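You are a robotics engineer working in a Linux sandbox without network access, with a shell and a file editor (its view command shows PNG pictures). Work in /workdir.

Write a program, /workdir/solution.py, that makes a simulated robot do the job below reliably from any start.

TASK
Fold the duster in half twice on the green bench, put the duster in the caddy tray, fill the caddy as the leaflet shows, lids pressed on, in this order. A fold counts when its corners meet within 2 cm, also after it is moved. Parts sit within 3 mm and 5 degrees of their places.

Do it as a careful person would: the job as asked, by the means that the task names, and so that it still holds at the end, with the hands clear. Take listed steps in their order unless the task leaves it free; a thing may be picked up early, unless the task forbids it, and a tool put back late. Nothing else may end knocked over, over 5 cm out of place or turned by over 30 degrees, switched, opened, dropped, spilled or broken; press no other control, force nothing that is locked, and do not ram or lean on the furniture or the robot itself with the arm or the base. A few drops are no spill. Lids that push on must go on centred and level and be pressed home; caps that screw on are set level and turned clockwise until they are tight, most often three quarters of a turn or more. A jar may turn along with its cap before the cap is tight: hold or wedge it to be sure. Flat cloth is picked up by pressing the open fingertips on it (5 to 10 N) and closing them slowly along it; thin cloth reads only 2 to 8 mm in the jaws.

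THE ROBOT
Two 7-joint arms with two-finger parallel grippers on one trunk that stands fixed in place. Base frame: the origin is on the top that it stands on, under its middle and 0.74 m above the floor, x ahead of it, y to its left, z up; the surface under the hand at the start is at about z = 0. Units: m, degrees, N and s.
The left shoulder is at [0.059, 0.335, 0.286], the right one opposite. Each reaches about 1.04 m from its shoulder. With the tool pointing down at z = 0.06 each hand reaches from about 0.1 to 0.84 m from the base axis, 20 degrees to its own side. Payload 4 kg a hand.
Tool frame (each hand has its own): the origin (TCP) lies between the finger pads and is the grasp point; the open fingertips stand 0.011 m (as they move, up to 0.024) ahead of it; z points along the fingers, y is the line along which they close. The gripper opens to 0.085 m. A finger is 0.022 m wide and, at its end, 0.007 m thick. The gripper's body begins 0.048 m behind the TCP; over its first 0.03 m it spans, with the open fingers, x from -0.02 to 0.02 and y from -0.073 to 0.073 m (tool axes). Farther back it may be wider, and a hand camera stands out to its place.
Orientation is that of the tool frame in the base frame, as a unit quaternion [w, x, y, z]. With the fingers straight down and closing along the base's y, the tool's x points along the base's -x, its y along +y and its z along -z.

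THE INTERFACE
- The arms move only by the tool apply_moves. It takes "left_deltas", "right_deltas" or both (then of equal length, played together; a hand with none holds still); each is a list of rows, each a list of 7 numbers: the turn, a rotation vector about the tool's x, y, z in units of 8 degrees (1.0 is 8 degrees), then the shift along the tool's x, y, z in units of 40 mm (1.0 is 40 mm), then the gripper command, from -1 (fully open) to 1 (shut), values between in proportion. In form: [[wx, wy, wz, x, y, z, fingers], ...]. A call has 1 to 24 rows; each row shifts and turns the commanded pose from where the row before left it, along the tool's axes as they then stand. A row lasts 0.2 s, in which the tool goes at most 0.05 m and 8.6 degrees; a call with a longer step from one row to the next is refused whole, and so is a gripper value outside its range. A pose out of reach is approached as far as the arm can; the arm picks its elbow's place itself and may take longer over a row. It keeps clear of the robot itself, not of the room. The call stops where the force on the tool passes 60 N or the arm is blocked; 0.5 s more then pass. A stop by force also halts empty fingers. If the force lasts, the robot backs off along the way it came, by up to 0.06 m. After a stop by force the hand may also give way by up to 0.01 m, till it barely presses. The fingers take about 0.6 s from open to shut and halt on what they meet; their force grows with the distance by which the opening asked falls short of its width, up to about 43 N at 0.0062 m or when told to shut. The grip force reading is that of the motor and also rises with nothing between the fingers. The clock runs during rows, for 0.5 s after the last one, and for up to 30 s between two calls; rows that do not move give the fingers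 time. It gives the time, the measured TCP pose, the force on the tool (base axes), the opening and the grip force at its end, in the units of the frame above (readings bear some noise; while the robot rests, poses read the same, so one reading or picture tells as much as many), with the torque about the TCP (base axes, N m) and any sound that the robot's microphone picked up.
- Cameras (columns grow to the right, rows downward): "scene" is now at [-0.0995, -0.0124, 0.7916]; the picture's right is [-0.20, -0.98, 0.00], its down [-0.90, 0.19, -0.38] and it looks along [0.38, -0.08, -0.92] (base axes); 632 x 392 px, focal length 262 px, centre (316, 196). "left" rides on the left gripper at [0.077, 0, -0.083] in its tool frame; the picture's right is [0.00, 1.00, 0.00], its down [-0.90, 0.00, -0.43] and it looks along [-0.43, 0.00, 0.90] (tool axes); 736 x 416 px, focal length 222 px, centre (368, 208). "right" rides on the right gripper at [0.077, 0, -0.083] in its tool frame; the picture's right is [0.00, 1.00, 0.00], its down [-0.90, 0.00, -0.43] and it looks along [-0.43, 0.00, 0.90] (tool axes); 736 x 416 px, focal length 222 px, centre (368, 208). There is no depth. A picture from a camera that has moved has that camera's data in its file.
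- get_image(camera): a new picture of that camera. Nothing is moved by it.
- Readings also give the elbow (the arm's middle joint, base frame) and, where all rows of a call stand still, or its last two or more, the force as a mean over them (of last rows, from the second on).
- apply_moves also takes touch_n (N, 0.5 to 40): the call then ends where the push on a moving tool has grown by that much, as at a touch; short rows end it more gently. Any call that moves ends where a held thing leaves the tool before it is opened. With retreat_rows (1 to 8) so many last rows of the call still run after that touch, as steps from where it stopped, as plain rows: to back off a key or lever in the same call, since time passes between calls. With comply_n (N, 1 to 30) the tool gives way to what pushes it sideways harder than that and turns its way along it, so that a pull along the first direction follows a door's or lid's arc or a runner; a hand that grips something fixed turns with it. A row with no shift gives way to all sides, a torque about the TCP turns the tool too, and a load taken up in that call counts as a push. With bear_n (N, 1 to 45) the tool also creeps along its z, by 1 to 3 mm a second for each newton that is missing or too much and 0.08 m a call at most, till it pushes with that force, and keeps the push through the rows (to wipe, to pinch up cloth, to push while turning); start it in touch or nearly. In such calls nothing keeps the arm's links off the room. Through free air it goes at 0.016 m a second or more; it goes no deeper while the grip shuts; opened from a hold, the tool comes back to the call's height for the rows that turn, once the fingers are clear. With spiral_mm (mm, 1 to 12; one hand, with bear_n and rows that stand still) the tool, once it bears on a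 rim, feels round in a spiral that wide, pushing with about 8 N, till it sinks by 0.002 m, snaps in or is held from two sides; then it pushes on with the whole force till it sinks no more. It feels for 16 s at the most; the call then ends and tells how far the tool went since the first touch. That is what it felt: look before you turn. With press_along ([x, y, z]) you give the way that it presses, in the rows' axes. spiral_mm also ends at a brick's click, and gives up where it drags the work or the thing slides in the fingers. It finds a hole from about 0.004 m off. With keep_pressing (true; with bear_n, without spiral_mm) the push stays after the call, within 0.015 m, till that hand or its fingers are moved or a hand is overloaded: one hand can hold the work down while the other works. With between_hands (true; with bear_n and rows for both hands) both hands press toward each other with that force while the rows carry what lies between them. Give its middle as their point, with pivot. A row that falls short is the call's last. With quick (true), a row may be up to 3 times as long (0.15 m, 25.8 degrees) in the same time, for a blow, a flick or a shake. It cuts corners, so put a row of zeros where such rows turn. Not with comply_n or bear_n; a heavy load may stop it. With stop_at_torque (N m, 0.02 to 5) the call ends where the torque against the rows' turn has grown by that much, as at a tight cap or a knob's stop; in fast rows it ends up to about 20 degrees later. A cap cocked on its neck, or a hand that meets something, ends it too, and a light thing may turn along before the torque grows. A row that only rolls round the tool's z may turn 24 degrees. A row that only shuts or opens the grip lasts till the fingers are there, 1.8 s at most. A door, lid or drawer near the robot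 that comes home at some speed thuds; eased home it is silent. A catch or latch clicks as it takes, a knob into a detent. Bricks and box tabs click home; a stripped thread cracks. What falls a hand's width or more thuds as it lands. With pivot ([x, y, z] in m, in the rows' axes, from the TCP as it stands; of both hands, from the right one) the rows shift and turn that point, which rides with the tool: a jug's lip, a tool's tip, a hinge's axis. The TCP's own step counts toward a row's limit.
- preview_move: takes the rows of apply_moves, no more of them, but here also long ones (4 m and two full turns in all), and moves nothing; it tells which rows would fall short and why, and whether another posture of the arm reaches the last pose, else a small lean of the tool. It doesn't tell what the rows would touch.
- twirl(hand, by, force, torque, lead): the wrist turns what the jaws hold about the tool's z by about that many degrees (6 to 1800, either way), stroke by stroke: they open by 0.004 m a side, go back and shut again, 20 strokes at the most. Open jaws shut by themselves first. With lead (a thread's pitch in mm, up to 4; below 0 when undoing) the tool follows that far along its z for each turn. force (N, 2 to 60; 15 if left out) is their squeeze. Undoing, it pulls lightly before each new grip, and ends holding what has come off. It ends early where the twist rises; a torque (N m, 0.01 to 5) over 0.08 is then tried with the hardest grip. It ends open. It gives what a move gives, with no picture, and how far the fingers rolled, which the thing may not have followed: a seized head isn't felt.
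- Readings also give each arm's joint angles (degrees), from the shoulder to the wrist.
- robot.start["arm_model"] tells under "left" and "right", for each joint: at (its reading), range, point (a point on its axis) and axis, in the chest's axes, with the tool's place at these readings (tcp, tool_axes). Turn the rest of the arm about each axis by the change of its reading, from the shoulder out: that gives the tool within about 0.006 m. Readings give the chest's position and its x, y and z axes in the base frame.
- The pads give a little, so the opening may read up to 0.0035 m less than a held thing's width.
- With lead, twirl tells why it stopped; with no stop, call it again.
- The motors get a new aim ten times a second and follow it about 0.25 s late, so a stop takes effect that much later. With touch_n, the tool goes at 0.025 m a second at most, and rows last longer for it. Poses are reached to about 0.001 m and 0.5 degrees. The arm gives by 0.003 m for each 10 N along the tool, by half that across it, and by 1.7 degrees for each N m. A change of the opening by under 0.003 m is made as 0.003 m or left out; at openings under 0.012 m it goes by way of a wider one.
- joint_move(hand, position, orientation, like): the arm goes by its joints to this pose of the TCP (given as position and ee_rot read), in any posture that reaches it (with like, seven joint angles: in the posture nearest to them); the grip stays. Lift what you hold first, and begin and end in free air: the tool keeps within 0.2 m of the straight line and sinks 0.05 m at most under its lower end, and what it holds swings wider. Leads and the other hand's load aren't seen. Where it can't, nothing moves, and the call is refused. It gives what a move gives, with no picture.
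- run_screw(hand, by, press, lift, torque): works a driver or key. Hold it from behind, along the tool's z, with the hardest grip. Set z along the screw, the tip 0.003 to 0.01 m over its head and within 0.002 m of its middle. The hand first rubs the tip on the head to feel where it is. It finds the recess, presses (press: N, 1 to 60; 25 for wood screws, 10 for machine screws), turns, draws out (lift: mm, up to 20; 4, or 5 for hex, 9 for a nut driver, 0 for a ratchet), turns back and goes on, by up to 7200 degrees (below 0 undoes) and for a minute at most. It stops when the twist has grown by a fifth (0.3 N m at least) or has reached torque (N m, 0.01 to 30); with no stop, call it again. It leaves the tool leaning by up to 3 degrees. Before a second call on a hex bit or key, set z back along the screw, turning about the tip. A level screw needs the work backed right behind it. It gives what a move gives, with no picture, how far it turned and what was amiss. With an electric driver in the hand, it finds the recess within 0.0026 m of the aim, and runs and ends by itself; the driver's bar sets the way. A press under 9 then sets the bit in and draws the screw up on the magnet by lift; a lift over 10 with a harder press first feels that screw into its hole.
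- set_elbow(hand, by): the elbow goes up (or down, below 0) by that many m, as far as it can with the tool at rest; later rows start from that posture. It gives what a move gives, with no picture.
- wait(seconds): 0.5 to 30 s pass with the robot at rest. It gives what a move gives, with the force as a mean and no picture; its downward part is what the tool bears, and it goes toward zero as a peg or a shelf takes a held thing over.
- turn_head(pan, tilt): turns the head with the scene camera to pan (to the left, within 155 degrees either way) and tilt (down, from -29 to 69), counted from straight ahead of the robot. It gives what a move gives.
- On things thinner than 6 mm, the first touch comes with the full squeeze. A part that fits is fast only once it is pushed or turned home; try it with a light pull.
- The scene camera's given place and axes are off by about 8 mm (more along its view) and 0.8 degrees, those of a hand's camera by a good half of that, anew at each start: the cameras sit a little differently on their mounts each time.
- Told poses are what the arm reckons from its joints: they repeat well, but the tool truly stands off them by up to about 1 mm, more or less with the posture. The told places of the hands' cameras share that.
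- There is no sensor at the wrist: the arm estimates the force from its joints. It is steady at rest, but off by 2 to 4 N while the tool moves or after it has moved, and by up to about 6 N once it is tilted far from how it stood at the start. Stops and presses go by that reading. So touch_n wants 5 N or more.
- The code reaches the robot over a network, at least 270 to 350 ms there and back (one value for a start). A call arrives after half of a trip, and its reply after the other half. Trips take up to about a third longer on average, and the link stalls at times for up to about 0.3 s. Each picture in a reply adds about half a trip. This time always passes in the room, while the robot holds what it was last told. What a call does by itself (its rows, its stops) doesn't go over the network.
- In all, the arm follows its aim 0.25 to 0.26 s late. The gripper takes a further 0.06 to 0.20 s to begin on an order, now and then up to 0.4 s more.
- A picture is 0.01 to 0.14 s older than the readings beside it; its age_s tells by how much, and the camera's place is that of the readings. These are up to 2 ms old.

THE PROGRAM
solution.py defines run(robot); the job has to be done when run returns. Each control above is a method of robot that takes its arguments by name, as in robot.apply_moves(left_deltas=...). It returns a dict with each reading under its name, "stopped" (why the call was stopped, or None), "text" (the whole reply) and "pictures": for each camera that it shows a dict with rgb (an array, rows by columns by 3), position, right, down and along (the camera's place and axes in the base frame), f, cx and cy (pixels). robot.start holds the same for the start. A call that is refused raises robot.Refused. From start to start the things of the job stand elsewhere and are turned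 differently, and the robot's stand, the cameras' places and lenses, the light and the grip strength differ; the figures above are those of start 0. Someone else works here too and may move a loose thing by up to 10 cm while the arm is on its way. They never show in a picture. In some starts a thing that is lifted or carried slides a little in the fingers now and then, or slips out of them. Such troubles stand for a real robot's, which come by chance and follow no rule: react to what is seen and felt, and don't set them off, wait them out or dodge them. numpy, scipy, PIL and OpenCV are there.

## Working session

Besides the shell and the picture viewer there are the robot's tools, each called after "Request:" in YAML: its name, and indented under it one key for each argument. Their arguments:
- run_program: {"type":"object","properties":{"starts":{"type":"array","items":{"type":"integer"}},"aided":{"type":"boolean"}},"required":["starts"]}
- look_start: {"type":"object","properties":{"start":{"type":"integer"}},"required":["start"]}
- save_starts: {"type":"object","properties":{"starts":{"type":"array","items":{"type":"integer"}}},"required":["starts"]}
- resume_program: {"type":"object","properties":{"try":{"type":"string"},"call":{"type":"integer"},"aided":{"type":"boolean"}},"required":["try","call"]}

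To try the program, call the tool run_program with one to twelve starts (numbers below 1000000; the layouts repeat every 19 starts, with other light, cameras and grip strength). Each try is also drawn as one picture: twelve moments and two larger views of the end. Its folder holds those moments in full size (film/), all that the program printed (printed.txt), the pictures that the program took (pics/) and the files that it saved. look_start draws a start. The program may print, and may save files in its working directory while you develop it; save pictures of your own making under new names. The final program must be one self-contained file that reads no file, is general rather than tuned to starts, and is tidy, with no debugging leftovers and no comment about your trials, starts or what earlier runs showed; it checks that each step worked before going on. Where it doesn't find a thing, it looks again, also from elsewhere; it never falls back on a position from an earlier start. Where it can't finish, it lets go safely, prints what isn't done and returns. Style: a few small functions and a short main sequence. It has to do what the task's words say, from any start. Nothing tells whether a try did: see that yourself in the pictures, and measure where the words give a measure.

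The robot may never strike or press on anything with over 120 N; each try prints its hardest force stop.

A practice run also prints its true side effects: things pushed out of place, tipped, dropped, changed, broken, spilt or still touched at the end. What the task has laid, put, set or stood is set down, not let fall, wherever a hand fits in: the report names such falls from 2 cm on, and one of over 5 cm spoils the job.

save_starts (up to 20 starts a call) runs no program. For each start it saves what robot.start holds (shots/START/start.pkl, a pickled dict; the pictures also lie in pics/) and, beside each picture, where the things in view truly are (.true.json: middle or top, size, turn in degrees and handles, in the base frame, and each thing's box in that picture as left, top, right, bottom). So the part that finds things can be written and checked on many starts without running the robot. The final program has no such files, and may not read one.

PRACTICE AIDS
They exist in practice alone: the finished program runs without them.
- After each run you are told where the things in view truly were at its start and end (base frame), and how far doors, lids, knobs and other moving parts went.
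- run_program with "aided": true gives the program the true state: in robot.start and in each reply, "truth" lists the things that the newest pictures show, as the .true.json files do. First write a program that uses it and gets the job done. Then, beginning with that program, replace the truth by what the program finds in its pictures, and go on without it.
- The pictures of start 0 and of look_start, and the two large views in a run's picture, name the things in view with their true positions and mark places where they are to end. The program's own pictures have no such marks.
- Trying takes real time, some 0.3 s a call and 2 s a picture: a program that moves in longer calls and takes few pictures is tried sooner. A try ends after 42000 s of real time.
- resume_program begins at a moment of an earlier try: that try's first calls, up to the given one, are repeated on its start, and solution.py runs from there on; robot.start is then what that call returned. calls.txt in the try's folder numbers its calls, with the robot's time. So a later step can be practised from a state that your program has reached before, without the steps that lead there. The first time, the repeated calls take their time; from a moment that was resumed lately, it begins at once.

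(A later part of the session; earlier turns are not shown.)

```bash
cd /workdir; cat src/80_cloth_see.py
```

```text
# ---------------------------------------------------------------- seeing the duster

SIDE = 0.292
CELL = 0.001


@dataclass
class Corner:
    """A corner of the duster's outline, with the directions of the two sides that leave it."""
    point: np.ndarray
    sides: np.ndarray
    hemmed: bool = False

    def sides_by(self, direction):
        """Its sides, first the hem that runs more nearly in this direction."""
        return self.sides[np.argsort(-self.sides @ direction)] if self.hemmed else self.sides


def redness(rgb):
    """How much of the hem's colour there is; nothing for any mix of yellow and green."""
    return rgb @ np.float32([1.67, -2.4, 1.15]) / (rgb[..., 0] + 0.15)


def meeting(points, directions):
    """The points at which two lines come closest to each other."""
    along = np.linalg.lstsq(directions.T * [1, -1], points[1] - points[0], rcond=None)[0]
    return points + along[:, None] * directions


def right_angles(picture):
    """The places at which two straight hems meet squarely, as if they lay a little above the bench."""
    hem = (redness(cv2.GaussianBlur(picture.rgb, (0, 0), 0.7)) > 0.25) & (picture.free > 0)
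    for ring in cv2.findContours(hem.astype(np.uint8), cv2.RETR_LIST, cv2.CHAIN_APPROX_NONE)[0]:
        ring = picture.on_level(ring[:, 0], 0.03)
        middles, ends = (np.array([np.roll(ring, k, axis=0), np.roll(ring, -k, axis=0)]) - ring for k in (12, 24))
        spread, straight = angle_between(*ends), angle_between(middles, ends).max(axis=0) < 14
        tips = (spread == ndimage.minimum_filter1d(spread, 25, mode="wrap")) & (np.cross(*ends)[:, 2] < 0)
        for i in np.flatnonzero(tips & straight & (np.abs(spread - 90) < 25)):
            yield Corner(ring[i], unit(ends[:, i]), True)


def raised_corners(pictures):
    """The true corners of the duster that two pictures show standing clear of the bench."""
    eyes = np.array([picture.camera[:3, 3] for picture in pictures])
    for a, b in itertools.product(*map(right_angles, pictures)):
        tips = meeting(eyes, [a.point, b.point] - eyes)
        if norm(tips[0] - tips[1]) < 0.003 and 0.015 < tips[0, 2] < 0.08 and angle_between(a.sides, b.sides).max() < 30:
            yield Corner(tips.mean(axis=0), unit(a.sides + b.sides), True)


class TopView:
    """The duster seen from straight above. What is not at the given height shifts between pictures and drops out."""

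    def __init__(self, pictures, middle, reach=0.3, height=0.002):
        steps = np.arange(-reach, reach, CELL)
        self.origin = level(middle, height) - [reach, reach, 0]
        grid = level(middle, height) + np.stack(np.meshgrid(steps, steps, [0], indexing="ij"), -1)[:, :, 0]
        pixels = [p.project(grid) for p in pictures]
        seen = np.array([grown(p.free, -2)[p.cells(px)] for p, px in zip(pictures, pixels)])
        rgb = np.array([sample(cv2.GaussianBlur(p.rgb, (0, 0), 0.5), px) for p, px in zip(pictures, pixels)])
        warmth = np.where(seen, (np.maximum(rgb[..., 0], 1.22 * rgb[..., 1]) + 0.04) / (rgb[..., 2] + 0.04), 9).min(axis=0)
        beside = ndimage.minimum_filter(cv2.blur(warmth, (5, 5)), 13)
        warm = (warmth > np.minimum(1.15 + 0.72 * beside, 2.45)) & grown(grown(warmth > 2.45, -2), 7) & seen.any(axis=0)
        found = blobs(grown(grown(warm, -1), 1), 600)
        if not found:
            raise Trouble("the duster is not in view")
        self.mask = ndimage.binary_fill_holes(grown(grown(found[0], 4), -4))
        self.whole = np.pad(seen.any(axis=0)[3:-3, 3:-3], 3)[grown(self.mask, 3)].all()
        self.seen = seen.any(axis=0)
        self.flat_hem = np.where(seen, redness(rgb), 1).min(axis=0)
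        self.any_hem = np.where(seen, redness(rgb), 0).max(axis=0)
        self.light = np.where(seen, rgb[..., 1] / np.median(rgb[:, self.mask, 1], axis=1)[:, None, None], 9).min(axis=0)
        self.middle = self.points(np.argwhere(self.mask)).mean(axis=0)
        self.area = self.mask.sum() * (CELL / SIDE) ** 2    # as a share of the flat duster's
        self.heaped, self.open = self.area < 0.35, self.area > 0.6
        ring = max(cv2.findContours(self.mask.astype(np.uint8), cv2.RETR_EXTERNAL, cv2.CHAIN_APPROX_NONE)[0], key=len)
        ring = ndimage.gaussian_filter1d(self.points(ring[:, 0, ::-1]), 1.5, axis=0, mode="wrap")
        run = np.r_[0, np.cumsum(norm(np.diff(ring, axis=0)))]
        self.outline = np.transpose([np.interp(np.arange(0, run[-1], CELL), run, column) for column in ring.T])

    def points(self, cells):
        return self.origin + np.c_[cells * CELL, np.zeros(len(cells))]

    def at(self, image, points):
        return sample(image, (points - self.origin)[..., 1::-1] / CELL)

    def corner(self, i, near, far):
        """Where the outline's stretches from near to far cells before and after its point i meet."""
        ends = self.outline[(i + np.array([[near, far], [-near, -far]])) % len(self.outline)]
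        sides = unit(ends[:, 1] - ends[:, 0])
        return Corner(meeting(ends[:, 0], sides)[0], sides)

    def corner_towards(self, direction):
        return self.corner(np.argmax(self.outline @ direction), 14, 45)

    @cached_property
    def corners(self):
        """The outline's right-angled corners. A hemmed one is a true corner of the cloth that lies flat on the bench."""
        steps = unit(self.outline - np.roll(self.outline, 12, axis=0))
        bend = np.cross(steps, np.roll(steps, -12, axis=0))[:, 2]
        corners = []
        for i in np.flatnonzero((bend > 0.75) & (bend == ndimage.maximum_filter1d(bend, 25, mode="wrap"))):
            corner = self.corner(i, 5, 19)
            along, depth = np.meshgrid(np.arange(0.005, 0.02, 0.002), np.arange(0.001, 0.006, 0.001))
            hem = [self.at(self.flat_hem, corner.point + along[..., None] * a + depth[..., None] * b).max(axis=0).mean()
                   for a, b in (corner.sides, corner.sides[::-1])]
            hemmed = self.hemmed_at(corner.point) if self.open else min(hem) > max(0.22, 0.65 * max(hem))
            if abs(angle_between(*corner.sides) - 95) < 18 and norm(corner.point - self.outline[i]) < 0.006:
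                corners.append(replace(corner, hemmed=hemmed))
        return corners

    @cached_property
    def quad(self):
        """Where four straight sides fitted to the outline meet: near right, near left, far left and far right."""
        centre, _, angle = cv2.minAreaRect(np.float32(self.outline[:, :2] / CELL))
        local = ((self.outline - level(centre) * CELL) @ turn(Z, (angle + 45) % 90 - 45))[:, :2]
        local /= local.max(axis=0)
        lines = []
        for k, sign in ((1, -1), (0, -1), (1, 1), (0, 1)):
            side = self.outline[(sign * local[:, k] > np.abs(local[:, 1 - k])) & (np.abs(local[:, 1 - k]) < 0.85)]
            dx, dy, x, y = cv2.fitLine(np.float32(side[:, :2] / CELL), cv2.DIST_HUBER, 0, 0.01, 0.01).ravel()
            lines.append(np.cross((x, y, 1), (dx, dy, 0)))
        meetings = np.cross(lines, np.roll(lines, -1, axis=0))
        return meetings / meetings[:, 2:] * [CELL, CELL, 0]

    @property
    def size(self):
        """The lengths of the near, left, far and right side."""
        return norm(np.roll(self.quad, -1, axis=0) - self.quad)

    @property
    def blunt(self):
        """How much each corner falls short of the straight sides."""
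        return norm(self.outline[:, None, :2] - self.quad[:, :2]).min(axis=0)

    @property
    def waviness(self):
        """How far the outline strays from the straight sides, away from the corners."""
        ends = np.roll(self.quad, -1, axis=0)
        off = np.abs(np.cross(unit(ends - self.quad), self.outline[:, None] - ends)[..., 2]).min(axis=1)
        return off[norm(self.outline[:, None] - self.quad).min(axis=1) > 0.03].max(initial=0)

    @cached_property
    def hem_depth(self):
        """How far inside the outline a hem lies at most."""
        depth = ndimage.distance_transform_edt(self.mask)[self.any_hem > 0.25]
        return np.sort(np.r_[np.zeros(20), depth])[-20] * CELL

    @cached_property
    def rim(self):
        """For each millimetre of the outline its outward normal, and whether it shows a hem."""
        normals = np.cross(unit(np.roll(self.outline, -4, axis=0) - np.roll(self.outline, 4, axis=0)), Z)
        hem = np.max([self.at(self.any_hem, self.outline - inset * normals) for inset in np.arange(-0.002, 0.008, 0.001)], axis=0)
        return normals, hem > 0.2

    def hemmed_at(self, point):
        return np.roll(self.rim[1], 19 - np.argmin(norm(self.outline - point)))[:39].mean() > 0.88

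    def folds(self):
        """The normals of those parts of the outline that show no hem."""
        return self.rim[0][~self.rim[1]]

    def slack(self, corner):
        """By how much the distances from a corner to the other true corners miss those of a flat duster."""
        spans = np.array([norm(other.point - corner.point) for other in self.corners if other.hemmed])
        return np.abs(spans[:, None] - SIDE * np.sqrt([0, 1, 2])).min(axis=1).sum() * corner.hemmed

    @property
    def flaws(self):
        """2 if a corner is missing, 1 if the duster is only creased, 0 if it lies quite flat."""
        return 2 if sum(corner.hemmed for corner in self.corners) < 4 else int(self.area < 0.988)

    @property
    def tucked_under(self):
        """Whether the duster lies open, with folds in its outline but no flap on top."""
        return bool(self.open and self.hem_depth < 0.02 and len(self.folds()) > 25)

    def hem_ends(self):
        """Where straight stretches of hem begin along the outline, as if the cloth had corners there."""
        normals, hemmed = self.rim
        for sign in (1, -1):
            ahead = (np.arange(len(hemmed))[:, None] + sign * np.arange(40)) % len(hemmed)
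            outward = unit(normals[ahead].sum(axis=1))
            straight = (hemmed[ahead] & (angle_between(normals[ahead], outward[:, None]) < 35)).mean(axis=1) > 0.85
            for i in np.flatnonzero(straight & ~np.roll(straight, sign)):
                for j in ahead[i, [16, 36]]:
                    yield Corner(self.outline[j], np.array([sign * np.cross(Z, outward[j]), -outward[j]]))

    def one_hem(self, a, b):
        """Whether the outline runs as one hem, fairly straight, between these two of its points."""
        i, j = sorted(np.argmin(norm(self.outline - point)) for point in (a, b))
        between = min(self.rim[1][i:j], np.r_[self.rim[1][j:], self.rim[1][:i]], key=len)
        return between.mean() > 0.8 and norm(a - b) > 0.85 * CELL * len(between)

    def plain(self, corner, along, inward):
        """Whether the cloth shows no other edge or fold where a pinch beside a corner would take it."""
        depths = np.arange(0.014, 0.07, 0.002)[:, None]
        patch = corner.point + depths * inward + np.arange(0.014, 0.03, 0.002)[:, None, None] * along
        beyond = corner.point + depths * inward - (0.005 + 0.25 * depths) * along
        shading = self.at(self.light, patch).mean(axis=0)
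        return (self.at(self.mask, patch).min() > 0.5 and self.at(self.any_hem, patch).max() < 0.25
                and np.abs(shading[3:] - shading[:-3]).max() < 0.07 and not (corner.hemmed and self.at(self.mask, beyond).any()))

    def flat_from(self, edge, sides):
        """Whether a whole edge lies flat, and the sides that leave it in these directions do so to beyond their middles."""
        along, inward, steps = unit(edge[1] - edge[0]), unit(sides.sum(axis=0)), np.linspace(0, 1, 60)[:, None]

        def border(image, inset):
            a, b = edge + inset * (inward + [along, -along])
            return self.at(image, np.concatenate([a + 0.165 * steps * sides[0], b + 0.165 * steps * sides[1], a + steps * (b - a)]))

        hem = np.max([border(self.any_hem, inset) for inset in np.arange(-0.003, 0.009, 0.001)], axis=0)
        shading = self.at(self.light, edge[0] + steps * (edge[1] - edge[0]) + np.arange(0.012, 0.11, 0.002)[:, None, None] * inward)
        return (abs(norm(edge[1] - edge[0]) - SIDE) < 0.012 and np.abs(angle_between(sides, along) - 90).max() < 7
                and border(self.mask, 0.008).min() > 0.5 > border(self.mask, -0.008).max() and np.mean(hem > 0.2) > 0.92
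                and np.median(np.abs(shading[3:] - shading[:-3]).max(axis=0)) < 0.14)

    @cached_property
    def middle_line(self):
        """The ends of the line for the first fold, if one half of the duster lies flat; else None."""
        for edge, other in (self.quad[[[2, 3], [1, 0]]], self.quad[[[1, 0], [2, 3]]]):
            if self.flat_from(edge, unit(other - edge)):
                return edge + SIDE / 2 * unit(other - edge)
        return None

    @cached_property
    def layers(self):
        """2 or 4 if the duster lies neatly folded once or twice; else None."""
        for layers, sizes, short in ((2, (1, 1, 2, 2), 0.021), (4, (1, 1, 1, 1), 0.016)):
            if (self.waviness < 0.012 and self.hem_depth < short
                    and np.abs(np.sort(self.size) - np.multiply(sizes, SIDE / 2) - 0.003).max() < 0.014):
                return layers
        return None
```

```bash
cd /workdir; cat src/85_cloth.py
```

```text
# ---------------------------------------------------------------- handling the duster

TRAY = np.array([0, 0.079, 0.018])    # the middle of the tray's floor on the caddy


def beside(rig, x, y):
    """A place on the bench: x ahead of the robot, y to the left of the caddy's middle."""
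    return np.array([x, rig.room.board[1, 3] + y, 0])


def on_bench(rig, view):
    return ground(rig, view.middle[None])[0] == 0


def over_tray(rig, points):
    return (np.abs(apply(inv(rig.room.caddy), points) - TRAY)[..., :2] < 0.108).all()


def stand_back(rig, y):
    rig.travel("right", pose(apply(rig.room.board, (-0.04, y, 0.2)), downward(-120)))


def stand_aside(rig):
    rig.travel("left", pose(beside(rig, 0.42, 0.5) + 0.25 * Z, downward(250, 25)))


def overview(rig, middle):
    """Look at the whole duster from two places above it."""
    stand_back(rig, min(0.05, middle[1] - rig.room.board[1, 3] - 0.33))
    rig.jaws({"left": FULL_OPEN})
    for _ in range(3):
        spots = [level(middle, 0.25) + (-0.025, y, 0) for y in (-0.06, 0.06)]
        pictures = []
        for spot in sorted(spots, key=lambda spot: norm(spot - rig.tool("left")[:3, 3])):
            rig.travel("left", pose(spot.clip((0.3, -1, 0), (0.48, 1, 1)), downward(200, -15)))
            pictures.append(look(rig, "left"))
        view = TopView(pictures, middle)
        if over_tray(rig, view.middle):
            view = TopView(pictures, middle, height=0.022)
        if view.whole:
            return view
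        middle = view.middle
    raise Trouble("the duster is partly hidden")


def holding(rig, holds, square=False):
    """Poses for a series of holds. The hands keep their slants, so they do not twist the cloth that they grip."""
    stances, shortfall = rig.stances(holds, square)
    if shortfall > 0.015:
        raise NoRoom("the hands have no room there")
    return stances


def upright(rig, tips, yaws, square=False):
    """The poses that put the fingertips of the left hand, or of both, on these points from above."""
    return holding(rig, [{hand: (tip, yaw, 0, 0) for hand, tip, yaw in zip(HANDS, tips, yaws)}], square)[0]


def abreast(middle, height, line, close, tilt=0):
    """A hold for both hands at the ends of a line from the right one to the left one. Close together, both cameras stand outside.

    A tilt moves the wrists to the right of that line."""
    left, right = level(middle, height) + np.outer([0.5, -0.5], line)
    if close:
        return {"left": (left, bearing(line) + 180, 6, -tilt), "right": (right, bearing(line), 6, tilt)}
    return {"left": (left, bearing(line) + 180, 3, -tilt), "right": (right, bearing(line) + 180, -3, -tilt)}


def tips_of(rig, hands=HANDS):
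    return np.array([apply(rig.tool(h), Z * fingertip(0)) for h in hands])


def carry(rig, stances, speed=0.1):
    """Move through these poses, and make sure that the cloth is still held."""
    rig.glide({h: [s[h] for s in stances] for h in stances[0]}, speed)
    if min(rig.width(h) for h in stances[0]) < 0.0008:
        raise Trouble("the duster is not in the fingers")


def come_down(rig, view, grips, onward, opening):
    """Bring the fingertips down on the cloth, unless it has moved since it was seen."""
    low = {h: shifted(f, Z * (0.005 + 0.011 * abs(f[2, 0]))) for h, f in grips.items()}
    rig.jaws(dict.fromkeys(grips, min(opening, 0.025)))
    apart = {h: 0.03 * unit(level(f[:3, 3] - np.mean(list(grips.values()), axis=0)[:3, 3])) for h, f in grips.items()}
    rig.line_up({h: [shifted(low[h], 0.05 * Z + apart[h]), low[h], *(s[h] for s in onward)] for h in grips})
    hand = min(grips)
    close = TopView([look(rig, hand)], apply(grips[hand], Z * fingertip(0)), 0.04)
    agreement = np.mean((view.at(view.mask, close.points(np.argwhere(close.seen))) > 0.5) == close.mask[close.seen])
    log('  agree', round(agreement, 2))
    if agreement < 0.75:
        raise Trouble("the duster has moved")
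    rig.jaws(dict.fromkeys(grips, opening))
    rig.glide({h: [low[h] @ pose(Z * (fingertip(0) - fingertip(opening)))] for h in grips}, 0.08)


def rub(rig, hands, opening, force, goals=None):
    """Press the fingertips on the cloth and close or open them slowly along it; the hands may meanwhile move to given poses."""
    start, count = rig.command(hands[0]), round(abs(rig.opening[hands[0]] - opening) / 0.0045)
    rig.opening.update(dict.fromkeys(hands, opening))
    rows = {h: np.c_[np.zeros((count + 4, 6)), np.pad(np.linspace(start, rig.command(h), count), (3, 1), "edge")] for h in hands}
    for hand in goals or ():
        move = inv(rig.tool(hand)) @ goals[hand]
        rows[hand][4:-1, :6] = np.r_[Rotation.from_matrix(move[:3, :3]).as_rotvec(degrees=True) / 8, move[:3, 3] / 0.04] / (count - 1)
    with suppress(Slipped):    # layers that shift between the fingers
        rig.play(rows, bear_n=force)


def shut_on(rig, hands, force, goals=None):
    rub(rig, hands, 0, force, goals)
    rig.play(dict.fromkeys(hands, [[0] * 6 + [1]]))
    log('  shut', rig.robot.n, [(rig.width(h), round(angle_between(rig.tool(h)[:3, 2], -Z))) for h in hands])
    if min(rig.width(h) for h in hands) < 0.0008:
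        raise Trouble("the fingers closed on nothing")


def on_top(rig, hands, force):
    """The reading at which hands that now touch nothing will press with this force."""
    return force + max(0, *(-rig.force(h) @ rig.tool(h)[:3, 2] for h in hands))


def pinch(rig, view, grips, onward):
    """Bring the open fingertips down to the cloth and take hold of it."""
    come_down(rig, view, grips, onward, 0.045)
    shut_on(rig, list(grips), 8)
    cnote(rig, 'pinched', grips)


def release(rig, stances, opening=0.016):
    """Open the fingers a little and move them off the cloth through these poses."""
    rig.jaws(dict.fromkeys(stances[0], opening), 3)
    try:
        rig.glide({h: [s[h] for s in stances] for h in stances[0]}, 0.05)
    except Slipped:    # cloth that still leant on a finger
        rig.glide({h: [s[h] for s in stances[-2:]] for h in stances[0]}, 0.05)


def stepped(stance, *steps):
    return [{hand: shifted(frame, step) for hand, frame in stance.items()} for step in steps]


def drag_along(rig, view, spot, goal):
    """Press the shut fingertips on the cloth and draw it along the bench."""
    if ground(rig, spot[None])[0] > 0:
        raise NoRoom("that part of the duster is not on the bench")
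    yaw = (bearing(spot - view.middle) - 35) % 180 + 125
    start, end = (upright(rig, [level(p, 0.001)], [yaw]) for p in (spot, goal))
    come_down(rig, view, start, [end], 0)
    rig.play({"left": [[0] * 6 + [1]] * 6}, bear_n=8)
    rig.glide({"left": [end["left"]]}, 0.09, bear_n=8)
    cnote(rig, 'slid', ['left'])
    rig.glide({"left": [shifted(rig.tool("left"), 0.07 * Z)]}, 0.08)


def corner_on_top(rig, view):
    """Look closely at the far side of a heap for a corner that stands free on it."""
    pictures = []
    for y in (-0.01, -0.07):
        rig.travel("left", pose(level(view.middle, 0.1) + (0.02, y, 0), downward(190)))
        pictures.append(look(rig, "left"))
    return next((c for c in raised_corners(pictures) if c.point[0] > view.middle[0] and view.at(grown(view.mask, 6), c.point) > 0.5), None)


def peel(rig, corner):
    """Take a corner off the top of the heap, without what lies under it, and draw it out."""
    tip, inward = corner.point, unit(corner.sides.sum(axis=0))
    goal = beside(rig, rig.room.board[0, 3] + 0.245, 0.58)
    way, yaw = unit(level(goal - tip)), bearing(inward) % 360
    path = [(tip + 0.01 * inward + 0.05 * Z, yaw), (tip + 0.01 * inward - 0.008 * Z, yaw), (tip + 0.04 * Z, yaw),
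            (level(tip + 0.04 * way, 0.09), (yaw + 215) / 2), (level(tip + 0.1 * way, 0.09), 215),
            (level(goal - 0.04 * way, 0.025), 215), (level(goal, 0.01), 215)]
    above, grip, *moves = holding(rig, [{"left": (*hold, 0, 0)} for hold in path])
    off = stepped(moves[-1], 0.012 * way, 0.02 * (way + Z), 0.02 * way + 0.06 * Z)
    rig.jaws({"left": 0.04})
    rig.line_up({"left": [stance["left"] for stance in (above, grip, *moves, *off)]})
    rig.glide({"left": [grip["left"]]}, 0.04)
    rig.jaws({"left": 0}, 6)
    log('ACT P' + mm([rig.width('left') * 10]))
    cnote(rig, f'shut {mm(tip)} {yaw:.0f}', ['left'])
    carry(rig, moves, 0.08)
    release(rig, off)
    return goal - 0.16 * way


def draw_out(rig, view):
    """Draw the duster along by a corner, which pulls out what lies loose or trails under it. A heap is drawn away from the robot."""
    with suppress(NoRoom):
        if view.heaped and view.middle[0] < 0.46 and (corner := corner_on_top(rig, view)):
            return peel(rig, corner)
    goals = [beside(rig, *place) for place in ((0.65, 0.35), (0.65, 0.56), (0.28, 0.56), (0.26, 0.35), (0.28, 0.23), (0.42, 0.23))]
    choices = [(corner, goal, 1.6 if corner.hemmed else 0.6 + 0.4 * view.hemmed_at(corner.point)) for corner in view.corners for goal in goals]
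    choices += [(view.corner_towards(unit(level(goal - view.middle))), goal, 0.3) for goal in goals]
    choices += [(corner, (corner.point + 0.12 * unit(corner.point - view.middle)).clip(beside(rig, 0.25, 0.215), beside(rig, 0.66, 0.58)), 1.6)
                for corner in view.corners if corner.hemmed and view.open]

    def promise(corner, goal, worth):
        way = level(goal - corner.point)
        outward = np.interp(angle_between(way, corner.point - view.middle), [50 + 30 * view.heaped, 90], [1, 0])
        loose = 5 + 1000 * view.slack(corner) if view.open else 50 + 300 * view.heaped * unit(way)[0]
        return worth * outward * (loose + np.maximum(-view.folds() @ unit(way), 0).sum()) * min(norm(way), 0.24)

    for corner, goal, _ in sorted(choices, key=lambda choice: -promise(*choice))[:12]:
        with suppress(NoRoom):
            log('  drag', mm(corner.point[:2] - beside(rig, 0, 0)[:2]), mm(goal[:2] - beside(rig, 0, 0)[:2]))
            drag_along(rig, view, corner.point + 0.014 * unit(corner.sides.sum(axis=0)), goal)
            return level(goal) + 0.13 * unit(level(view.middle - goal))
    raise NoRoom("the duster is out of reach")


def hang(rig, view):
    """Lift the duster where the fingers have most room, till it falls open, and trail it onto the bench."""
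    spots = view.points(np.argwhere(grown(view.mask, -12))[::50])
    spot = spots[np.argmax(rig.gaps(spots[:, None] * [1, 1, 0] + 0.05 * Z, 0).clip(max=0.045) - 0.02 * norm(beside(rig, 0.3, 0.4) - spots))]
    spot = level(spot, ground(rig, spot[None])[0] + 0.04)
    trail = [(beside(rig, x, 0.41) + z * Z, 270, 0, 0) for x, z in ((0.26, 0.39), (0.27, 0.335), (0.56, 0.04), (0.6, 0.012))]
    above, *moves = (holding(rig, [{"left": hold}])[0] for hold in [(spot, 200, 0, 0), (level(spot, 0.15), 200, 0, 0), *trail])
    rig.jaws({"left": 0.035})
    rig.travel("left", above["left"], *(move["left"] for move in moves))
    rig.glide({"left": [shifted(above["left"], -0.055 * Z)]}, 0.015, touch_n=6)
    shut_on(rig, ["left"], 7)
    log('ACT H' + mm([rig.width('left') * 10]))
    carry(rig, moves[:2], 0.15)
    carry(rig, moves[2:], 0.12)
    release(rig, stepped(moves[-1], 0.06 * Z), 0.025)
    return beside(rig, 0.46, 0.4)


def edge_pairs(view, fussy):
    """Pairs of corners or of other points on one edge, for the left and the right hand. The best come first."""
    ends, pairs = [c for c in view.corners if c.hemmed], []
    if not (fussy and view.heaped):
        ends += view.hem_ends()
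    for left, right in itertools.permutations(ends, 2):
        line, whole = left.point - right.point, left.hemmed and right.hemmed
        (a, a_in), (b, b_in) = left.sides_by(-line), right.sides_by(line)
        if (0.115 + 0.015 * fussy < norm(line) < 0.31 and -10 < bearing(line) < 150 and max(angle_between([a, -b], -line)) < 40
                and a_in @ b_in > 0 and (whole or view.one_hem(left.point, right.point))):
            if (plain := view.plain(left, a, a_in) and view.plain(right, b, b_in)) or not fussy:
                pairs.append((abs(bearing(line) - 90) / 100 - 0.2 * a_in[0] - 2 * plain - whole - 6 * norm(line), left, right))
    return [pair[1:] for pair in sorted(pairs, key=lambda pair: pair[0])[:10]]


def stretch(rig, held, widest):
    """Part the hands until the cloth between them is taut; gives a span that is just short of that."""
    if not rig.glide({h: [frame] for h, frame in held(widest).items()}, 0.02, touch_n=7):
        return widest
    span = norm(np.subtract(*tips_of(rig))) - 0.008
    carry(rig, [held(span)])
    return span


def smooth_out(rig, way):
    """Open the pinches on the bench, so that the fingertips wipe them flat."""
    rub(rig, HANDS, 0.045, on_top(rig, HANDS, 4), {h: shifted(rig.tool(h), 0.022 * way) for h in HANDS})
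    with suppress(Slipped):
        rig.glide({h: [shifted(rig.tool(h), 0.02 * Z)] for h in HANDS}, 0.05)
    rig.glide({h: [raised(rig.tool(h), 0.085)] for h in HANDS}, 0.08)


def spread(rig, view, left, right):
    """Hang the duster up by two points near one edge, and lay it out flat.

    If it is tucked under, it is laid on its other face, where the tucks fall open.
    Otherwise the hands go back a little at the end, so that the edge falls forward."""
    line, over = left.point - right.point, view.tucked_under
    sides = np.array([left.sides_by(-line), right.sides_by(line)])
    tips = np.array([level(left.point), level(right.point)]) + 0.02 * sides[:, 0] + 0.045 * sides[:, 1]
    whole, close, first = left.hemmed and right.hemmed, norm(tips[0] - tips[1]) < 0.125, norm(tips[0] - tips[1])
    first, widest = np.clip(first, 0.15 * whole, 0.244), 0.244
    yaws = np.array([bearing(line) + (bearing(side) - bearing(line) + 90) % 180 + 90 for side in sides[:, 0]]) - [0, 180 * close]
    way = heading(5 + 180 * over) * np.sign(np.cross(line, sides[:, 1].sum(axis=0))[2])
    start = np.minimum(beside(rig, 0.44, 0.455), (1, 0.305, 0)) - 0.195 * way
    landing = [(0.275, 0.03), (0.28, 0.012)] if over else [(0.275, 0.042), (0.272, 0.03), (0.247, 0.006)]

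    def held(span, *path):
        return holding(rig, [abreast(start + gone * way, height, span * heading(95), close) for gone, height in path], square=len(path) > 1)

    def top(span):
        return held(span, (0, 0.282))[0]

    def down(span):
        return [*(held(span, point)[0] for point in ((0.005, 0.242), (0.04, 0.217), (0.08, 0.187))), *held(span, (0.235, 0.055), *landing)]

    midway = holding(rig, [abreast((tips.mean(axis=0) + start) / 2, 0.19, first * unit(unit(line) + Y), close)])[0]
    up = [upright(rig, tips + 0.04 * Z, yaws), midway, top(first)]
    onward = [*up, top(widest), *down(widest), *stepped(down(widest)[-1], 0.025 * way)]
    pinch(rig, view, upright(rig, tips, yaws, square=True), onward)
    log('ACT', ('S' if whole else f's{first * 100:.0f}') + 'F' * over + f"{'+' if way[0] > 0 else '-'}" + mm([rig.width(h) * 10 for h in HANDS]))
    carry(rig, up, 0.12)
    moves = down(stretch(rig, top, widest) if first < widest - 0.01 else widest)
    cnote(rig, f'up {first:.3f} {way[0]:.0f}', HANDS)
    carry(rig, moves)
    if over:
        release(rig, stepped(moves[-1], 0.02 * way, 0.03 * way + 0.02 * Z, 0.03 * way + 0.07 * Z))
    else:
        smooth_out(rig, way)
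    return start + 0.18 * way


def halving(rig, tips, end, angle):
    """Poses that grip the cloth at both ends of a line across its middle, lift it, lay it down on its side, and leave it.

    It lands at a slant and is dragged to its end, so that its layers stay taut."""
    middle, line, back = tips.mean(axis=0), tips[0] - tips[1], heading(angle + 90)
    start, close, turned = end + 0.19 * back, norm(line) < 0.135, norm(line) * heading(angle)
    trail = (0.19, 0.165, 17), (0.18, 0.142, 17), (0.125, 0.12, 17), (0.095, 0.096, 25), (0.04, 0.04, 35), (0, 0.013, 35)
    path = [(middle, 0, line, 0), (middle, 0.05, line, 0), ((middle + start) / 2, 0.17, line, 8),
            (start, 0.17, norm(line) * unit(line + turned), 17), *((end + left * back, height, turned, tilt) for left, height, tilt in trail)]
    grips, *moves = holding(rig, [abreast(*place, close, tilt) for *place, tilt in path], square=True)
    log('  leans', [round(np.degrees(np.arcsin(f[:3, 2] @ unit(line)))) for f in grips.values()])
    return grips, moves[:4], moves[4:], stepped(moves[-1], -0.022 * back, 0.02 * Z - 0.022 * back, 0.06 * Z)


def lay(rig, up, down, off):
    carry(rig, up)
    cnote(rig, 'hung', HANDS)
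    carry(rig, down, 0.08)
    cnote(rig, 'laid', HANDS)
    release(rig, off)


def fold_once(rig, view):
    """Fold the duster in half: pick it up by both ends of its middle line, and lay it down on its side."""
    ends, end = view.middle_line, np.minimum(beside(rig, 0.425, 0.4), (1, 0.243, 0))
    grips, up, down, off = halving(rig, ends + np.outer([-0.02, 0.02], unit(ends[0] - ends[1])), end, 45)
    pinch(rig, view, grips, up + down + off)
    lay(rig, up, down, off)
    return end + 0.06 * heading(120)


def take_both_layers(rig, grips):
    """Pinch the doubled duster at its crease, and lift that to raise both layers into a ridge for the other hand."""
    def move(hand, height):
        rig.glide({hand: [shifted(grips[hand], height * Z)]}, 0.05)

    for hand, opening, least, forces in (("right", 0.045, 0.0022, (7, 10, 10)), ("left", 0.04, 0.0031, (5, 8, 10))):
        for force in forces:
            rig.jaws({hand: opening})
            if hand == "left":
                for step in (("right", 0.03), ("right", 0.003), ("left", 0.005)):
                    move(*step)
            shut_on(rig, [hand], force := on_top(rig, [hand], force))
            move(hand, 0.015)
            log('  lifted', rig.width(hand))
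            if rig.width(hand) >= least:
                break
            log('ACT regrip' + hand[0])
            move(hand, 0.003)
            rub(rig, [hand], opening, force)
            move(hand, 0.04 if hand == "left" else 0.006)
        else:
            raise Trouble("the fingers hold only one layer of the duster")
    cnote(rig, 'pinched', HANDS)


def fold_again(rig, view):
    """Fold the doubled duster across."""
    ends = (view.quad + np.roll(view.quad, -1, axis=0))[np.argsort(view.size)[2:]] / 2
    ends, end = ends[np.argsort(ends @ view.folds().sum(axis=0))], beside(rig, (rig.room.board[0, 3] + 0.39) / 2, 0.31)
    grips, up, down, off = halving(rig, ends + np.outer([-0.025, 0.012], unit(ends[0] - ends[1])), end, 88)
    come_down(rig, view, grips, up + down + off, 0.045)
    rig.glide({"left": [shifted(rig.tool("left"), 0.04 * Z)]}, 0.08)
    take_both_layers(rig, grips)
    lay(rig, up, down, off)
    return end + 0.06 * heading(170)


def stow(rig, view):
    """Draw the folded duster into the tray by the corner at which all its layers are joined."""
    corner = view.quad[np.argmax(view.quad @ view.folds().sum(axis=0))]
    way = unit(level(corner - view.middle))

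    def held(point, height, angle, tilt):
        return {"right": (level(point, height), angle + 270, 0, -tilt)}

    path = (-0.1, 0.175, 0.09, -70, 20), (-0.08, 0.072, 0.09, -62, 25), (0.002, 0.031, 0.06, -34, 28), (0.05, 0.022, 0.031, -38, 25)
    grip, shut, *moves = holding(rig, [held(corner - 0.009 * way, 0, bearing(way), 5), held(corner - 0.027 * way, 0.005, bearing(way), 15),
                                       held(corner, 0.03, bearing(way), 15),
                                       *(held(apply(rig.room.caddy, (x, y, 0)), *rest) for x, y, *rest in path)], square=True)
    off = stepped(moves[-1], 0.008 * heading(-45), 0.012 * heading(-45) + 0.02 * Z, 0.06 * Z)
    stand_aside(rig)
    come_down(rig, view, grip, moves + off, 0.042)
    shut_on(rig, ["right"], 5, shut)
    carry(rig, moves[:3], 0.08)
    carry(rig, moves[3:], 0.07)
    cnote(rig, 'laid', ["right"], 'right')
    release(rig, off)
    return apply(rig.room.caddy, TRAY)


def put_down(rig):
    """Lower whatever the fingers still hold, and let go of it."""
    with suppress(Trouble):
        if hands := [h for h in HANDS if rig.opening[h] == 0 and rig.width(h) > 0.0008]:
            if (drop := tips_of(rig, hands)[:, 2].min() - 0.012) > 0.003:
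                rig.glide({h: [shifted(rig.tool(h), -drop * Z)] for h in hands}, 0.025, touch_n=6)
    for hand in HANDS:
        let_go(rig, hand)


def lift_open(rig, view, afresh):
    """Open the duster by lifting it: by one edge if there is one to be had, and else, to start afresh, by any spot."""
    if on_bench(rig, view) and not afresh:
        for pair in edge_pairs(view, fussy=True) + edge_pairs(view, fussy=False):
            with suppress(NoRoom):
                return spread(rig, view, *pair)
    with suppress(NoRoom):
        return hang(rig, view)
    return draw_out(rig, view)


def flatten_and_fold(rig, view, attempt):
    """Drag the duster about for as long as that opens it further, and fold it once it lies flat. If it will not, lift it."""
    widest, idle = view.area, 0
    while on_bench(rig, view):
        if view.middle_line is not None and view.flaws <= (idle > 2) * (1 + (attempt > 8)):
            with suppress(NoRoom):
                return fold_once(rig, view)
        if idle > (2 if view.open and view.hem_depth < 0.02 else 0):
            break
        with suppress(NoRoom):
            view = overview(rig, draw_out(rig, view))
            vnote(rig, view)
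        widest, idle = max(widest, view.area), 0 if view.area > widest + 0.03 else idle + 1
    return lift_open(rig, view, afresh=attempt % 4 == 3 and not view.open)


def advance(rig, view, attempt):
    """Take the next step with the duster, going by how it lies. Gives where it should be afterwards."""
    if view.layers and on_bench(rig, view):
        with suppress(NoRoom):
            return stow(rig, view) if view.layers == 4 else fold_again(rig, view)
    return flatten_and_fold(rig, view, attempt)


def spot_duster(rig):
    """Roughly where the duster is, by the head's camera."""
    for pan in (None, 25, -25, 60, -60):
        if pan:
            rig.state = rig.robot.turn_head(pan=pan, tilt=66)
        with suppress(Trouble):
            return TopView([look(rig, "scene")], beside(rig, 0.42, 0.1), 0.65).middle
    raise Trouble("the duster is not in view")


def do_duster(rig, middle):
    """Spread the duster, fold it twice and put it in the tray; what is seen to have gone wrong is done again."""
    for attempt in range(24):
        try:
            middle, view = None, overview(rig, spot_duster(rig) if middle is None else middle)
            vnote(rig, view)
            if view.layers == 4 and over_tray(rig, view.quad):
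                return
            middle = advance(rig, view, attempt)
        except Trouble as trouble:
            log('TROUBLE', trouble)
            print(f"duster: {trouble}; trying again")
            put_down(rig)
    raise Trouble("the duster is not folded and in the tray")
```

```bash
cd /workdir; grep -A30 CRASH runs/048_start130/log.txt | tail -18; cat src/10_geom.py; cat src/40_see.py | head -120; cat dev/views.py; cat dev/t_v4.py
```

```text
    view = overview(rig, draw_out(rig, view))
                         ~~~~~~~~^^^^^^^^^^^
  File "solution.py", line 1744, in draw_out
    if view.heaped and view.middle[0] < 0.46 and (corner := corner_on_top(rig, view)):
                                                            ~~~~~~~~~~~~~^^^^^^^^^^^
  File "solution.py", line 1717, in corner_on_top
    return next((c for c in raised_corners(pictures) if c.point[0] > view.middle[0] and view.at(grown(view.mask, 6), c.point) > 0.5), None)
  File "solution.py", line 1717, in <genexpr>
    return next((c for c in raised_corners(pictures) if c.point[0] > view.middle[0] and view.at(grown(view.mask, 6), c.point) > 0.5), None)
                                                                                        ~~~~~~~^^^^^^^^^^^^^^^^^^^^^^^^^^^^^^
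  File "solution.py", line 1407, in at
    return sample(image, (points - self.origin)[..., 1::-1] / CELL)
  File "solution.py", line 552, in sample
    return values.reshape(-1, *image.shape[2:])[:len(flat)].reshape(*pixels.shape[:-1], *image.shape[2:])
           ~~~~~~~~~~~~~~~~~~~~~~~~~~~~~~~~~~~~~~~~~~~~~~~~~~~~~~~~^^^^^^^^^^^^^^^^^^^^^^^^^^^^^^^^^^^^^^
TypeError: reshape() takes exactly 1 argument (0 given)

[  106] RSS 368
import itertools
from contextlib import suppress
from copy import copy
from dataclasses import dataclass, replace
from functools import cached_property

import cv2
import numpy as np
from numpy.linalg import inv
from scipy import ndimage, optimize
from scipy.spatial.transform import Rotation, Slerp

X, Y, Z = np.eye(3)
HANDS = ("left", "right")


class Trouble(Exception):
    """A step did not work out."""


class Slipped(Trouble):
    """What the fingers held has left them."""


class NoRoom(Trouble):
    """A step cannot be made in this way; nothing has been touched."""


# ---------------------------------------------------------------- geometry

def norm(v):
    return np.linalg.norm(v, axis=-1)


def unit(v):
    v = np.asarray(v, float)
    return v / np.maximum(norm(v), 1e-12)[..., None]


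def turn(axis, degrees):
    return Rotation.from_rotvec(unit(axis) * np.radians(degrees)).as_matrix()


def pose(position, rotation=np.eye(3)):
    frame = np.eye(4)
    frame[:3, :3], frame[:3, 3] = rotation, position
    return frame


def shifted(frame, by):
    moved = frame.copy()
    moved[..., :3, 3] += by
    return moved


def raised(frame, height):
    return shifted(frame, Z * max(height - frame[2, 3], 0))


def spun(degrees, axis=Z):
    return pose((0, 0, 0), turn(axis, degrees))


def about(point, motion):
    return pose(point) @ motion @ pose(-point)


def apply(frame, points):
    return np.asarray(points) @ np.swapaxes(frame[..., :3, :3], -1, -2) + (
        frame[..., None, :3, 3] if frame.ndim > 2 else frame[:3, 3])


def turned_by(frame):
    return np.degrees(np.arccos(np.clip((np.trace(frame[..., :3, :3], axis1=-2, axis2=-1) - 1) / 2, -1, 1)))


def angle_between(a, b):
    return np.degrees(np.arccos(np.clip(np.sum(unit(a) * unit(b), -1), -1, 1)))


def heading(degrees):
    return turn(Z, degrees) @ X


def bearing(v):
    return np.degrees(np.arctan2(v[1], v[0]))


def level(point, height=0.0):
    return np.array([point[0], point[1], height])


def downward(yaw=0.0, lean=0.0, roll=0.0):
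    """Tool axes with the fingers down. The camera looks towards `yaw`; `lean` tips the fingers that way too."""
    return Rotation.from_euler("ZXY", [yaw, roll, -lean], degrees=True).as_matrix() * [-1, 1, -1]


def spaced(frames, speed, spin, ease=True):
    """Cut a path of poses per hand into rows of 0.2 s that all hands play together."""
    legs = [np.maximum(norm(np.diff(f[:, :3, 3], axis=0)) / speed, np.degrees(Rotation.from_matrix(
        np.swapaxes(f[:-1, :3, :3], 1, 2) @ f[1:, :3, :3]).magnitude()) / spin) for f in frames]
    times = np.r_[0, np.cumsum(np.max(legs, axis=0) + 1e-5)]
    count = int(np.ceil(times[-1] / 0.2 * (4 / 3 if ease else 1)))
    middle = np.arange(count) + 0.5
    pace = np.minimum(1, np.minimum(middle, count - middle) * 4 / count) if ease else np.ones(count)
    when = np.minimum(np.r_[0, np.cumsum(pace)] / pace.sum() * times[-1], times[-1])
    paths = []
    for f in frames:
        path = np.tile(np.eye(4), (count + 1, 1, 1))
        path[:, :3, :3] = Slerp(times, Rotation.from_matrix(f[:, :3, :3]))(when).as_matrix()
        path[:, :3, 3] = np.transpose([np.interp(when, times, f[:, k, 3]) for k in range(3)])
        paths.append(path)
    return paths


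def rough_rows(*paths):
    """Paths cut finely enough to plan with."""
    return spaced([np.array([p[0], *p]) for p in paths], 0.15, 50, ease=False)


# ---------------------------------------------------------------- pictures

# Shades as seen against the grey board: log brightness, log red/green, log green/blue, then the spread of each.
SHADES = [("green", (-0.60, -0.16, 0.14), (0.35, 0.05, 0.045)),
          ("grey", (0.05, 0.00, 0.00), (0.28, 0.02, 0.02)),
          ("cream", (-0.08, 0.035, 0.08), (0.30, 0.02, 0.03)),
          ("wood", (-0.18, 0.21, 0.39), (0.28, 0.04, 0.07)), ("shadow", (-0.85, 0.26, 0.45), (0.30, 0.04, 0.07)),
          ("amber", (-0.62, 0.31, 0.90), (0.28, 0.04, 0.20)), ("amber", (-0.55, 0.27, 0.60), (0.28, 0.04, 0.10)),
          ("yellow", (-0.15, 0.20, 1.00), (0.35, 0.05, 0.25)),
          ("blue", (-0.66, -0.38, -0.30), (0.30, 0.13, 0.08)),
          ("red", (-0.80, 0.82, 0.12), (0.30, 0.16, 0.08)),
          ("brown", (-0.90, 0.34, 0.25), (0.32, 0.07, 0.07)), ("brown", (-0.45, 0.24, 0.10), (0.22, 0.06, 0.05)),
          ("brown", (-0.02, 0.11, 0.02), (0.20, 0.035, 0.025)),
          ("black", (-1.25, 0.03, 0.02), (0.35, 0.035, 0.045)), ("black", (-1.90, 0.13, 0.13), (0.45, 0.06, 0.07)),
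          ("black", (-0.55, 0.015, -0.025), (0.25, 0.02, 0.02))]
METAL, WOOD, GOLD = "grey or cream", "wood or shadow", "yellow or amber or wood or shadow or cream"
COLOURS = [*dict.fromkeys(name for name, _, _ in SHADES), METAL, WOOD, GOLD, "amber or cream", "blue or cream", "cream or cream"]


@dataclass
class Picture:
    """One camera picture, white-balanced, with the camera's place."""
    rgb: np.ndarray
    camera: np.ndarray
    focal: float
    centre: np.ndarray
    free: np.ndarray    # pixels that the robot's own hands do not cover

    def project(self, points):
        local = (np.asarray(points) - self.camera[:3, 3]) @ self.camera[:3, :3]
        return local[..., :2] / np.maximum(local[..., 2:], 1e-3) * self.focal + self.centre

    def rays(self, pixels):
        flat = (np.asarray(pixels) - self.centre) / self.focal
        return unit(np.concatenate([flat, np.ones_like(flat[..., :1])], axis=-1) @ self.camera[:3, :3].T)

    def on_level(self, pixels, height):
        rays = self.rays(pixels)
        return self.camera[:3, 3] + rays * (height - self.camera[2, 3]) / np.minimum(rays[..., 2:], -1e-3)

    def cells(self, pixels):
        """Row and column indices; what falls outside lands on the border, which is never free."""
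        return tuple((pixels[..., 1 - k] + 0.5).clip(0, self.free.shape[k] - 1).astype(int) for k in (0, 1))

    @cached_property
    def chances(self):
        """How likely each pixel is to have each of the colours."""
        tones = np.log(cv2.GaussianBlur(self.rgb, (0, 0), 0.7) + 0.04) @ np.float32([[1 / 3, 1, 0], [1 / 3, -1, 1], [1 / 3, 0, -1]])
        likely = [(1 + np.square(tones - np.float32(mean)) @ np.float32(spread) ** -2 / 8) ** -6 for _, mean, spread in SHADES]
        total = sum(likely) + 1e-4
        return np.array([np.float16(sum(odds for odds, shade in zip(likely, SHADES) if shade[0] in colour) / total) for colour in COLOURS])

    def chance(self, colour):
        return np.float32(self.chances[COLOURS.index(colour)])


def sample(image, pixels):
    """Image values at pixel places of any shape; 0 outside the image."""
    pixels = np.asarray(pixels, np.float32)
    flat = pixels.reshape(-1, 2)
    padded = np.r_[flat, np.zeros((512 - len(flat) % 512, 2), np.float32)].reshape(-1, 512, 2)
    values = cv2.remap(image.astype(np.float32, copy=False), padded, None, cv2.INTER_LINEAR)
    return values.reshape(-1, *image.shape[2:])[:len(flat)].reshape(*pixels.shape[:-1], *image.shape[2:])


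def blobs(mask, smallest=1):
    """Connected parts of a mask, largest first."""
    count, labels, stats, _ = cv2.connectedComponentsWithStats(mask.astype(np.uint8))
    areas = stats[:, cv2.CC_STAT_AREA]
    return [labels == i for i in sorted(range(1, count), key=lambda i: -areas[i]) if areas[i] >= smallest]


def grown(mask, by):
    disc = cv2.getStructuringElement(cv2.MORPH_ELLIPSE, (2 * abs(by) + 1,) * 2)
    return (cv2.dilate if by > 0 else cv2.erode)(mask.astype(np.uint8), disc) > 0


def white_of(rgb):
    """What the grey board would look like, judged by the green bench."""
    smooth = cv2.blur(rgb, (5, 5)).reshape(-1, 3) + 1
    green = smooth[(smooth[:, 1] / np.sqrt(smooth[:, 0] * smooth[:, 2]) > 1.12) & (smooth[:, 1] > 0.97 * smooth[:, 0])]
    if len(green) < 3000:
        raise Trouble("the green bench is not in view")
    return np.float32(np.median(green / green[:, 1:2], axis=0) * np.percentile(green[:, 1], 65) / (0.53, 0.63, 0.545))


def hand_hulls(opening):
    """Corner points of the convex pieces of a gripper, in its tool frame."""
    half, tip = opening / 2, fingertip(opening)
    pad = [(x, y, z) for x in (-0.012, 0.012) for y, z in
           ((half - 0.001, tip + 0.001), (half + 0.009, tip + 0.001), (half - 0.001, tip - 0.04), (half + 0.016, tip - 0.04))]
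    link = [(x, y, z) for x in (-0.02, 0.02) for y, z in
            ((half + 0.001, tip - 0.04), (half + 0.03, tip - 0.044), (half / 2 + 0.052, -0.07), (0.005, -0.07))]
    palm = list(itertools.product((-0.02, 0.038), (-0.036, 0.036), (-0.085, -0.058)))
    return [np.array(piece) * [1, side, 1] for piece in (pad, link, palm) for side in (1, -1)]


def picture_of(rig, camera, shot):
    rgb = shot["rgb"].astype(np.float32)
    if camera not in rig.white:
        rig.white[camera] = white_of(rgb)
    axes = Rotation.from_matrix(np.transpose([shot["right"], shot["down"], shot["along"]])).as_matrix()
    before, after = rig.mount.get(camera, (np.eye(4), np.eye(4)))
    picture = Picture(rgb / rig.white[camera], before @ pose(shot["position"], axes) @ after, shot["f"],
                      np.array([shot["cx"], shot["cy"]]) - 0.5, np.pad(np.ones(np.subtract(rgb.shape[:2], 4), np.uint8), 2))
    for hand in HANDS:
        for piece in hand_hulls(rig.width(hand)):
            corners = apply(rig.tool(hand), piece)
            if hand == camera or ((corners - picture.camera[:3, 3]) @ axes[:, 2]).min() > 0.01:
                cv2.fillConvexPoly(picture.free, cv2.convexHull(picture.project(corners).clip(-9000, 9000).astype(np.int32)), 0)
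    return picture


def look(rig, camera):
    return picture_of(rig, camera, rig.robot.get_image(camera=camera)["pictures"][camera])


# calibrated overviews of recorded runs, cached: for key,P,d in views('029','030')
import sys,re,os; sys.path.insert(0,'/workdir/dev')
from t_top import *
def pair(r,n):
    I=[i for i,x in enumerate(r.shots) if x['cam']=='left' and x['call']<=n][-2:]
    d=[t for t in r.shots[I[-1]]['truth'] or [] if t['name']=='duster']
    return [r.pic(i) for i in I],(d[0] if d else None)
def opened(run):
    r=Rec(ns,run); L=open(run+'/log.txt').read(); v=np.array(eval(re.search(r'calibrate left (\[.*?\])',L)[1]))/1000
    i=[i for i,x in enumerate(r.shots) if x['cam']=='left'][0]; p=r.pic(i)
    r.rig.mount['left']=pose(apply(r.rig.tool('left'),CAMERA)-p.camera[:3,3]),nudge(v[3:])
    return r,L
def centre(P,d): return d['centre'] if d else TopView(P,P[1].camera[:3,3]*[1,1,0]).middle
def views(*runs):
    for run in sorted(sum([glob.glob(f'/workdir/runs/{x}_start*') for x in runs],[])):
        if "calibrate left" not in open(run+"/log.txt").read(): continue
        r,L=opened(run)
        for n in map(int,re.findall(r'VIEW (\d+)',L)):
            P,d=pair(r,n); yield f"{run.split('start')[1]}/{n}",P,d
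if __name__=='__main__':   # views.py RUN cols scale S:calls
    out=[]
    for arg in sys.argv[4:]:
        s,cs=arg.split(':'); r,L=opened(f'runs/{sys.argv[1]}_start{s}')
        for n in map(int,cs.split(',')):
            P,d=pair(r,n); V=TopView(P,centre(P,d)); out.append(show(V,P[1:],d and d['own_corners'],text=f'{s}/{n}'))
    k=float(sys.argv[3]); cv2.imwrite('v/a.png',cv2.resize(grid(out,int(sys.argv[2])),None,fx=k,fy=k,interpolation=cv2.INTER_AREA))
import sys; sys.path.insert(0,'/workdir/dev')
from views import *
for run in ('042_start392','042_start415','042_start381','042_start417','042_start383','038_start308','038_start317','036_start276'):
    r,L=opened('runs/'+run); n=int(re.findall(r'VIEW (\d+)',L)[0]); P,d=pair(r,n); C=np.array(d['own_corners']); c=C[2]
    i=[i for i,x in enumerate(r.shots) if x['cam']=='left' and x['call']>n][0]; p=r.pic(i)
    print(run,[(np.round((p.on_level(p.project(c),.03)-k.point)*1000)[:2].tolist(),[round(bearing(s)) for s in k.sides]) for k in right_angles(p)])
    cy=[t for t in r.true('care caddy')][0]['centre']; rig=r.rig; rig.room=Room(pose(level(cy)),pose(level(cy)),(-.27,.25)); rig.parts=[]
    if c[2]>.01:
        class Stop(Exception): pass
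        def jaws(o,*a): rig.opening.update(o)
        def go(h,w): print('   way',len(w[1])); raise Stop
        rig.jaws=jaws; rig.go=go
        try: peel(rig,Corner(c,np.array([heading(80),heading(165)])))
        except Stop: pass
        except NoRoom as e: print('   ',e)
        for y in (-.01,-.07): print('   look',bool(rig.way('left',[pose(level(d['centre'],.1)+(.02,y,0),downward(190))])))
```

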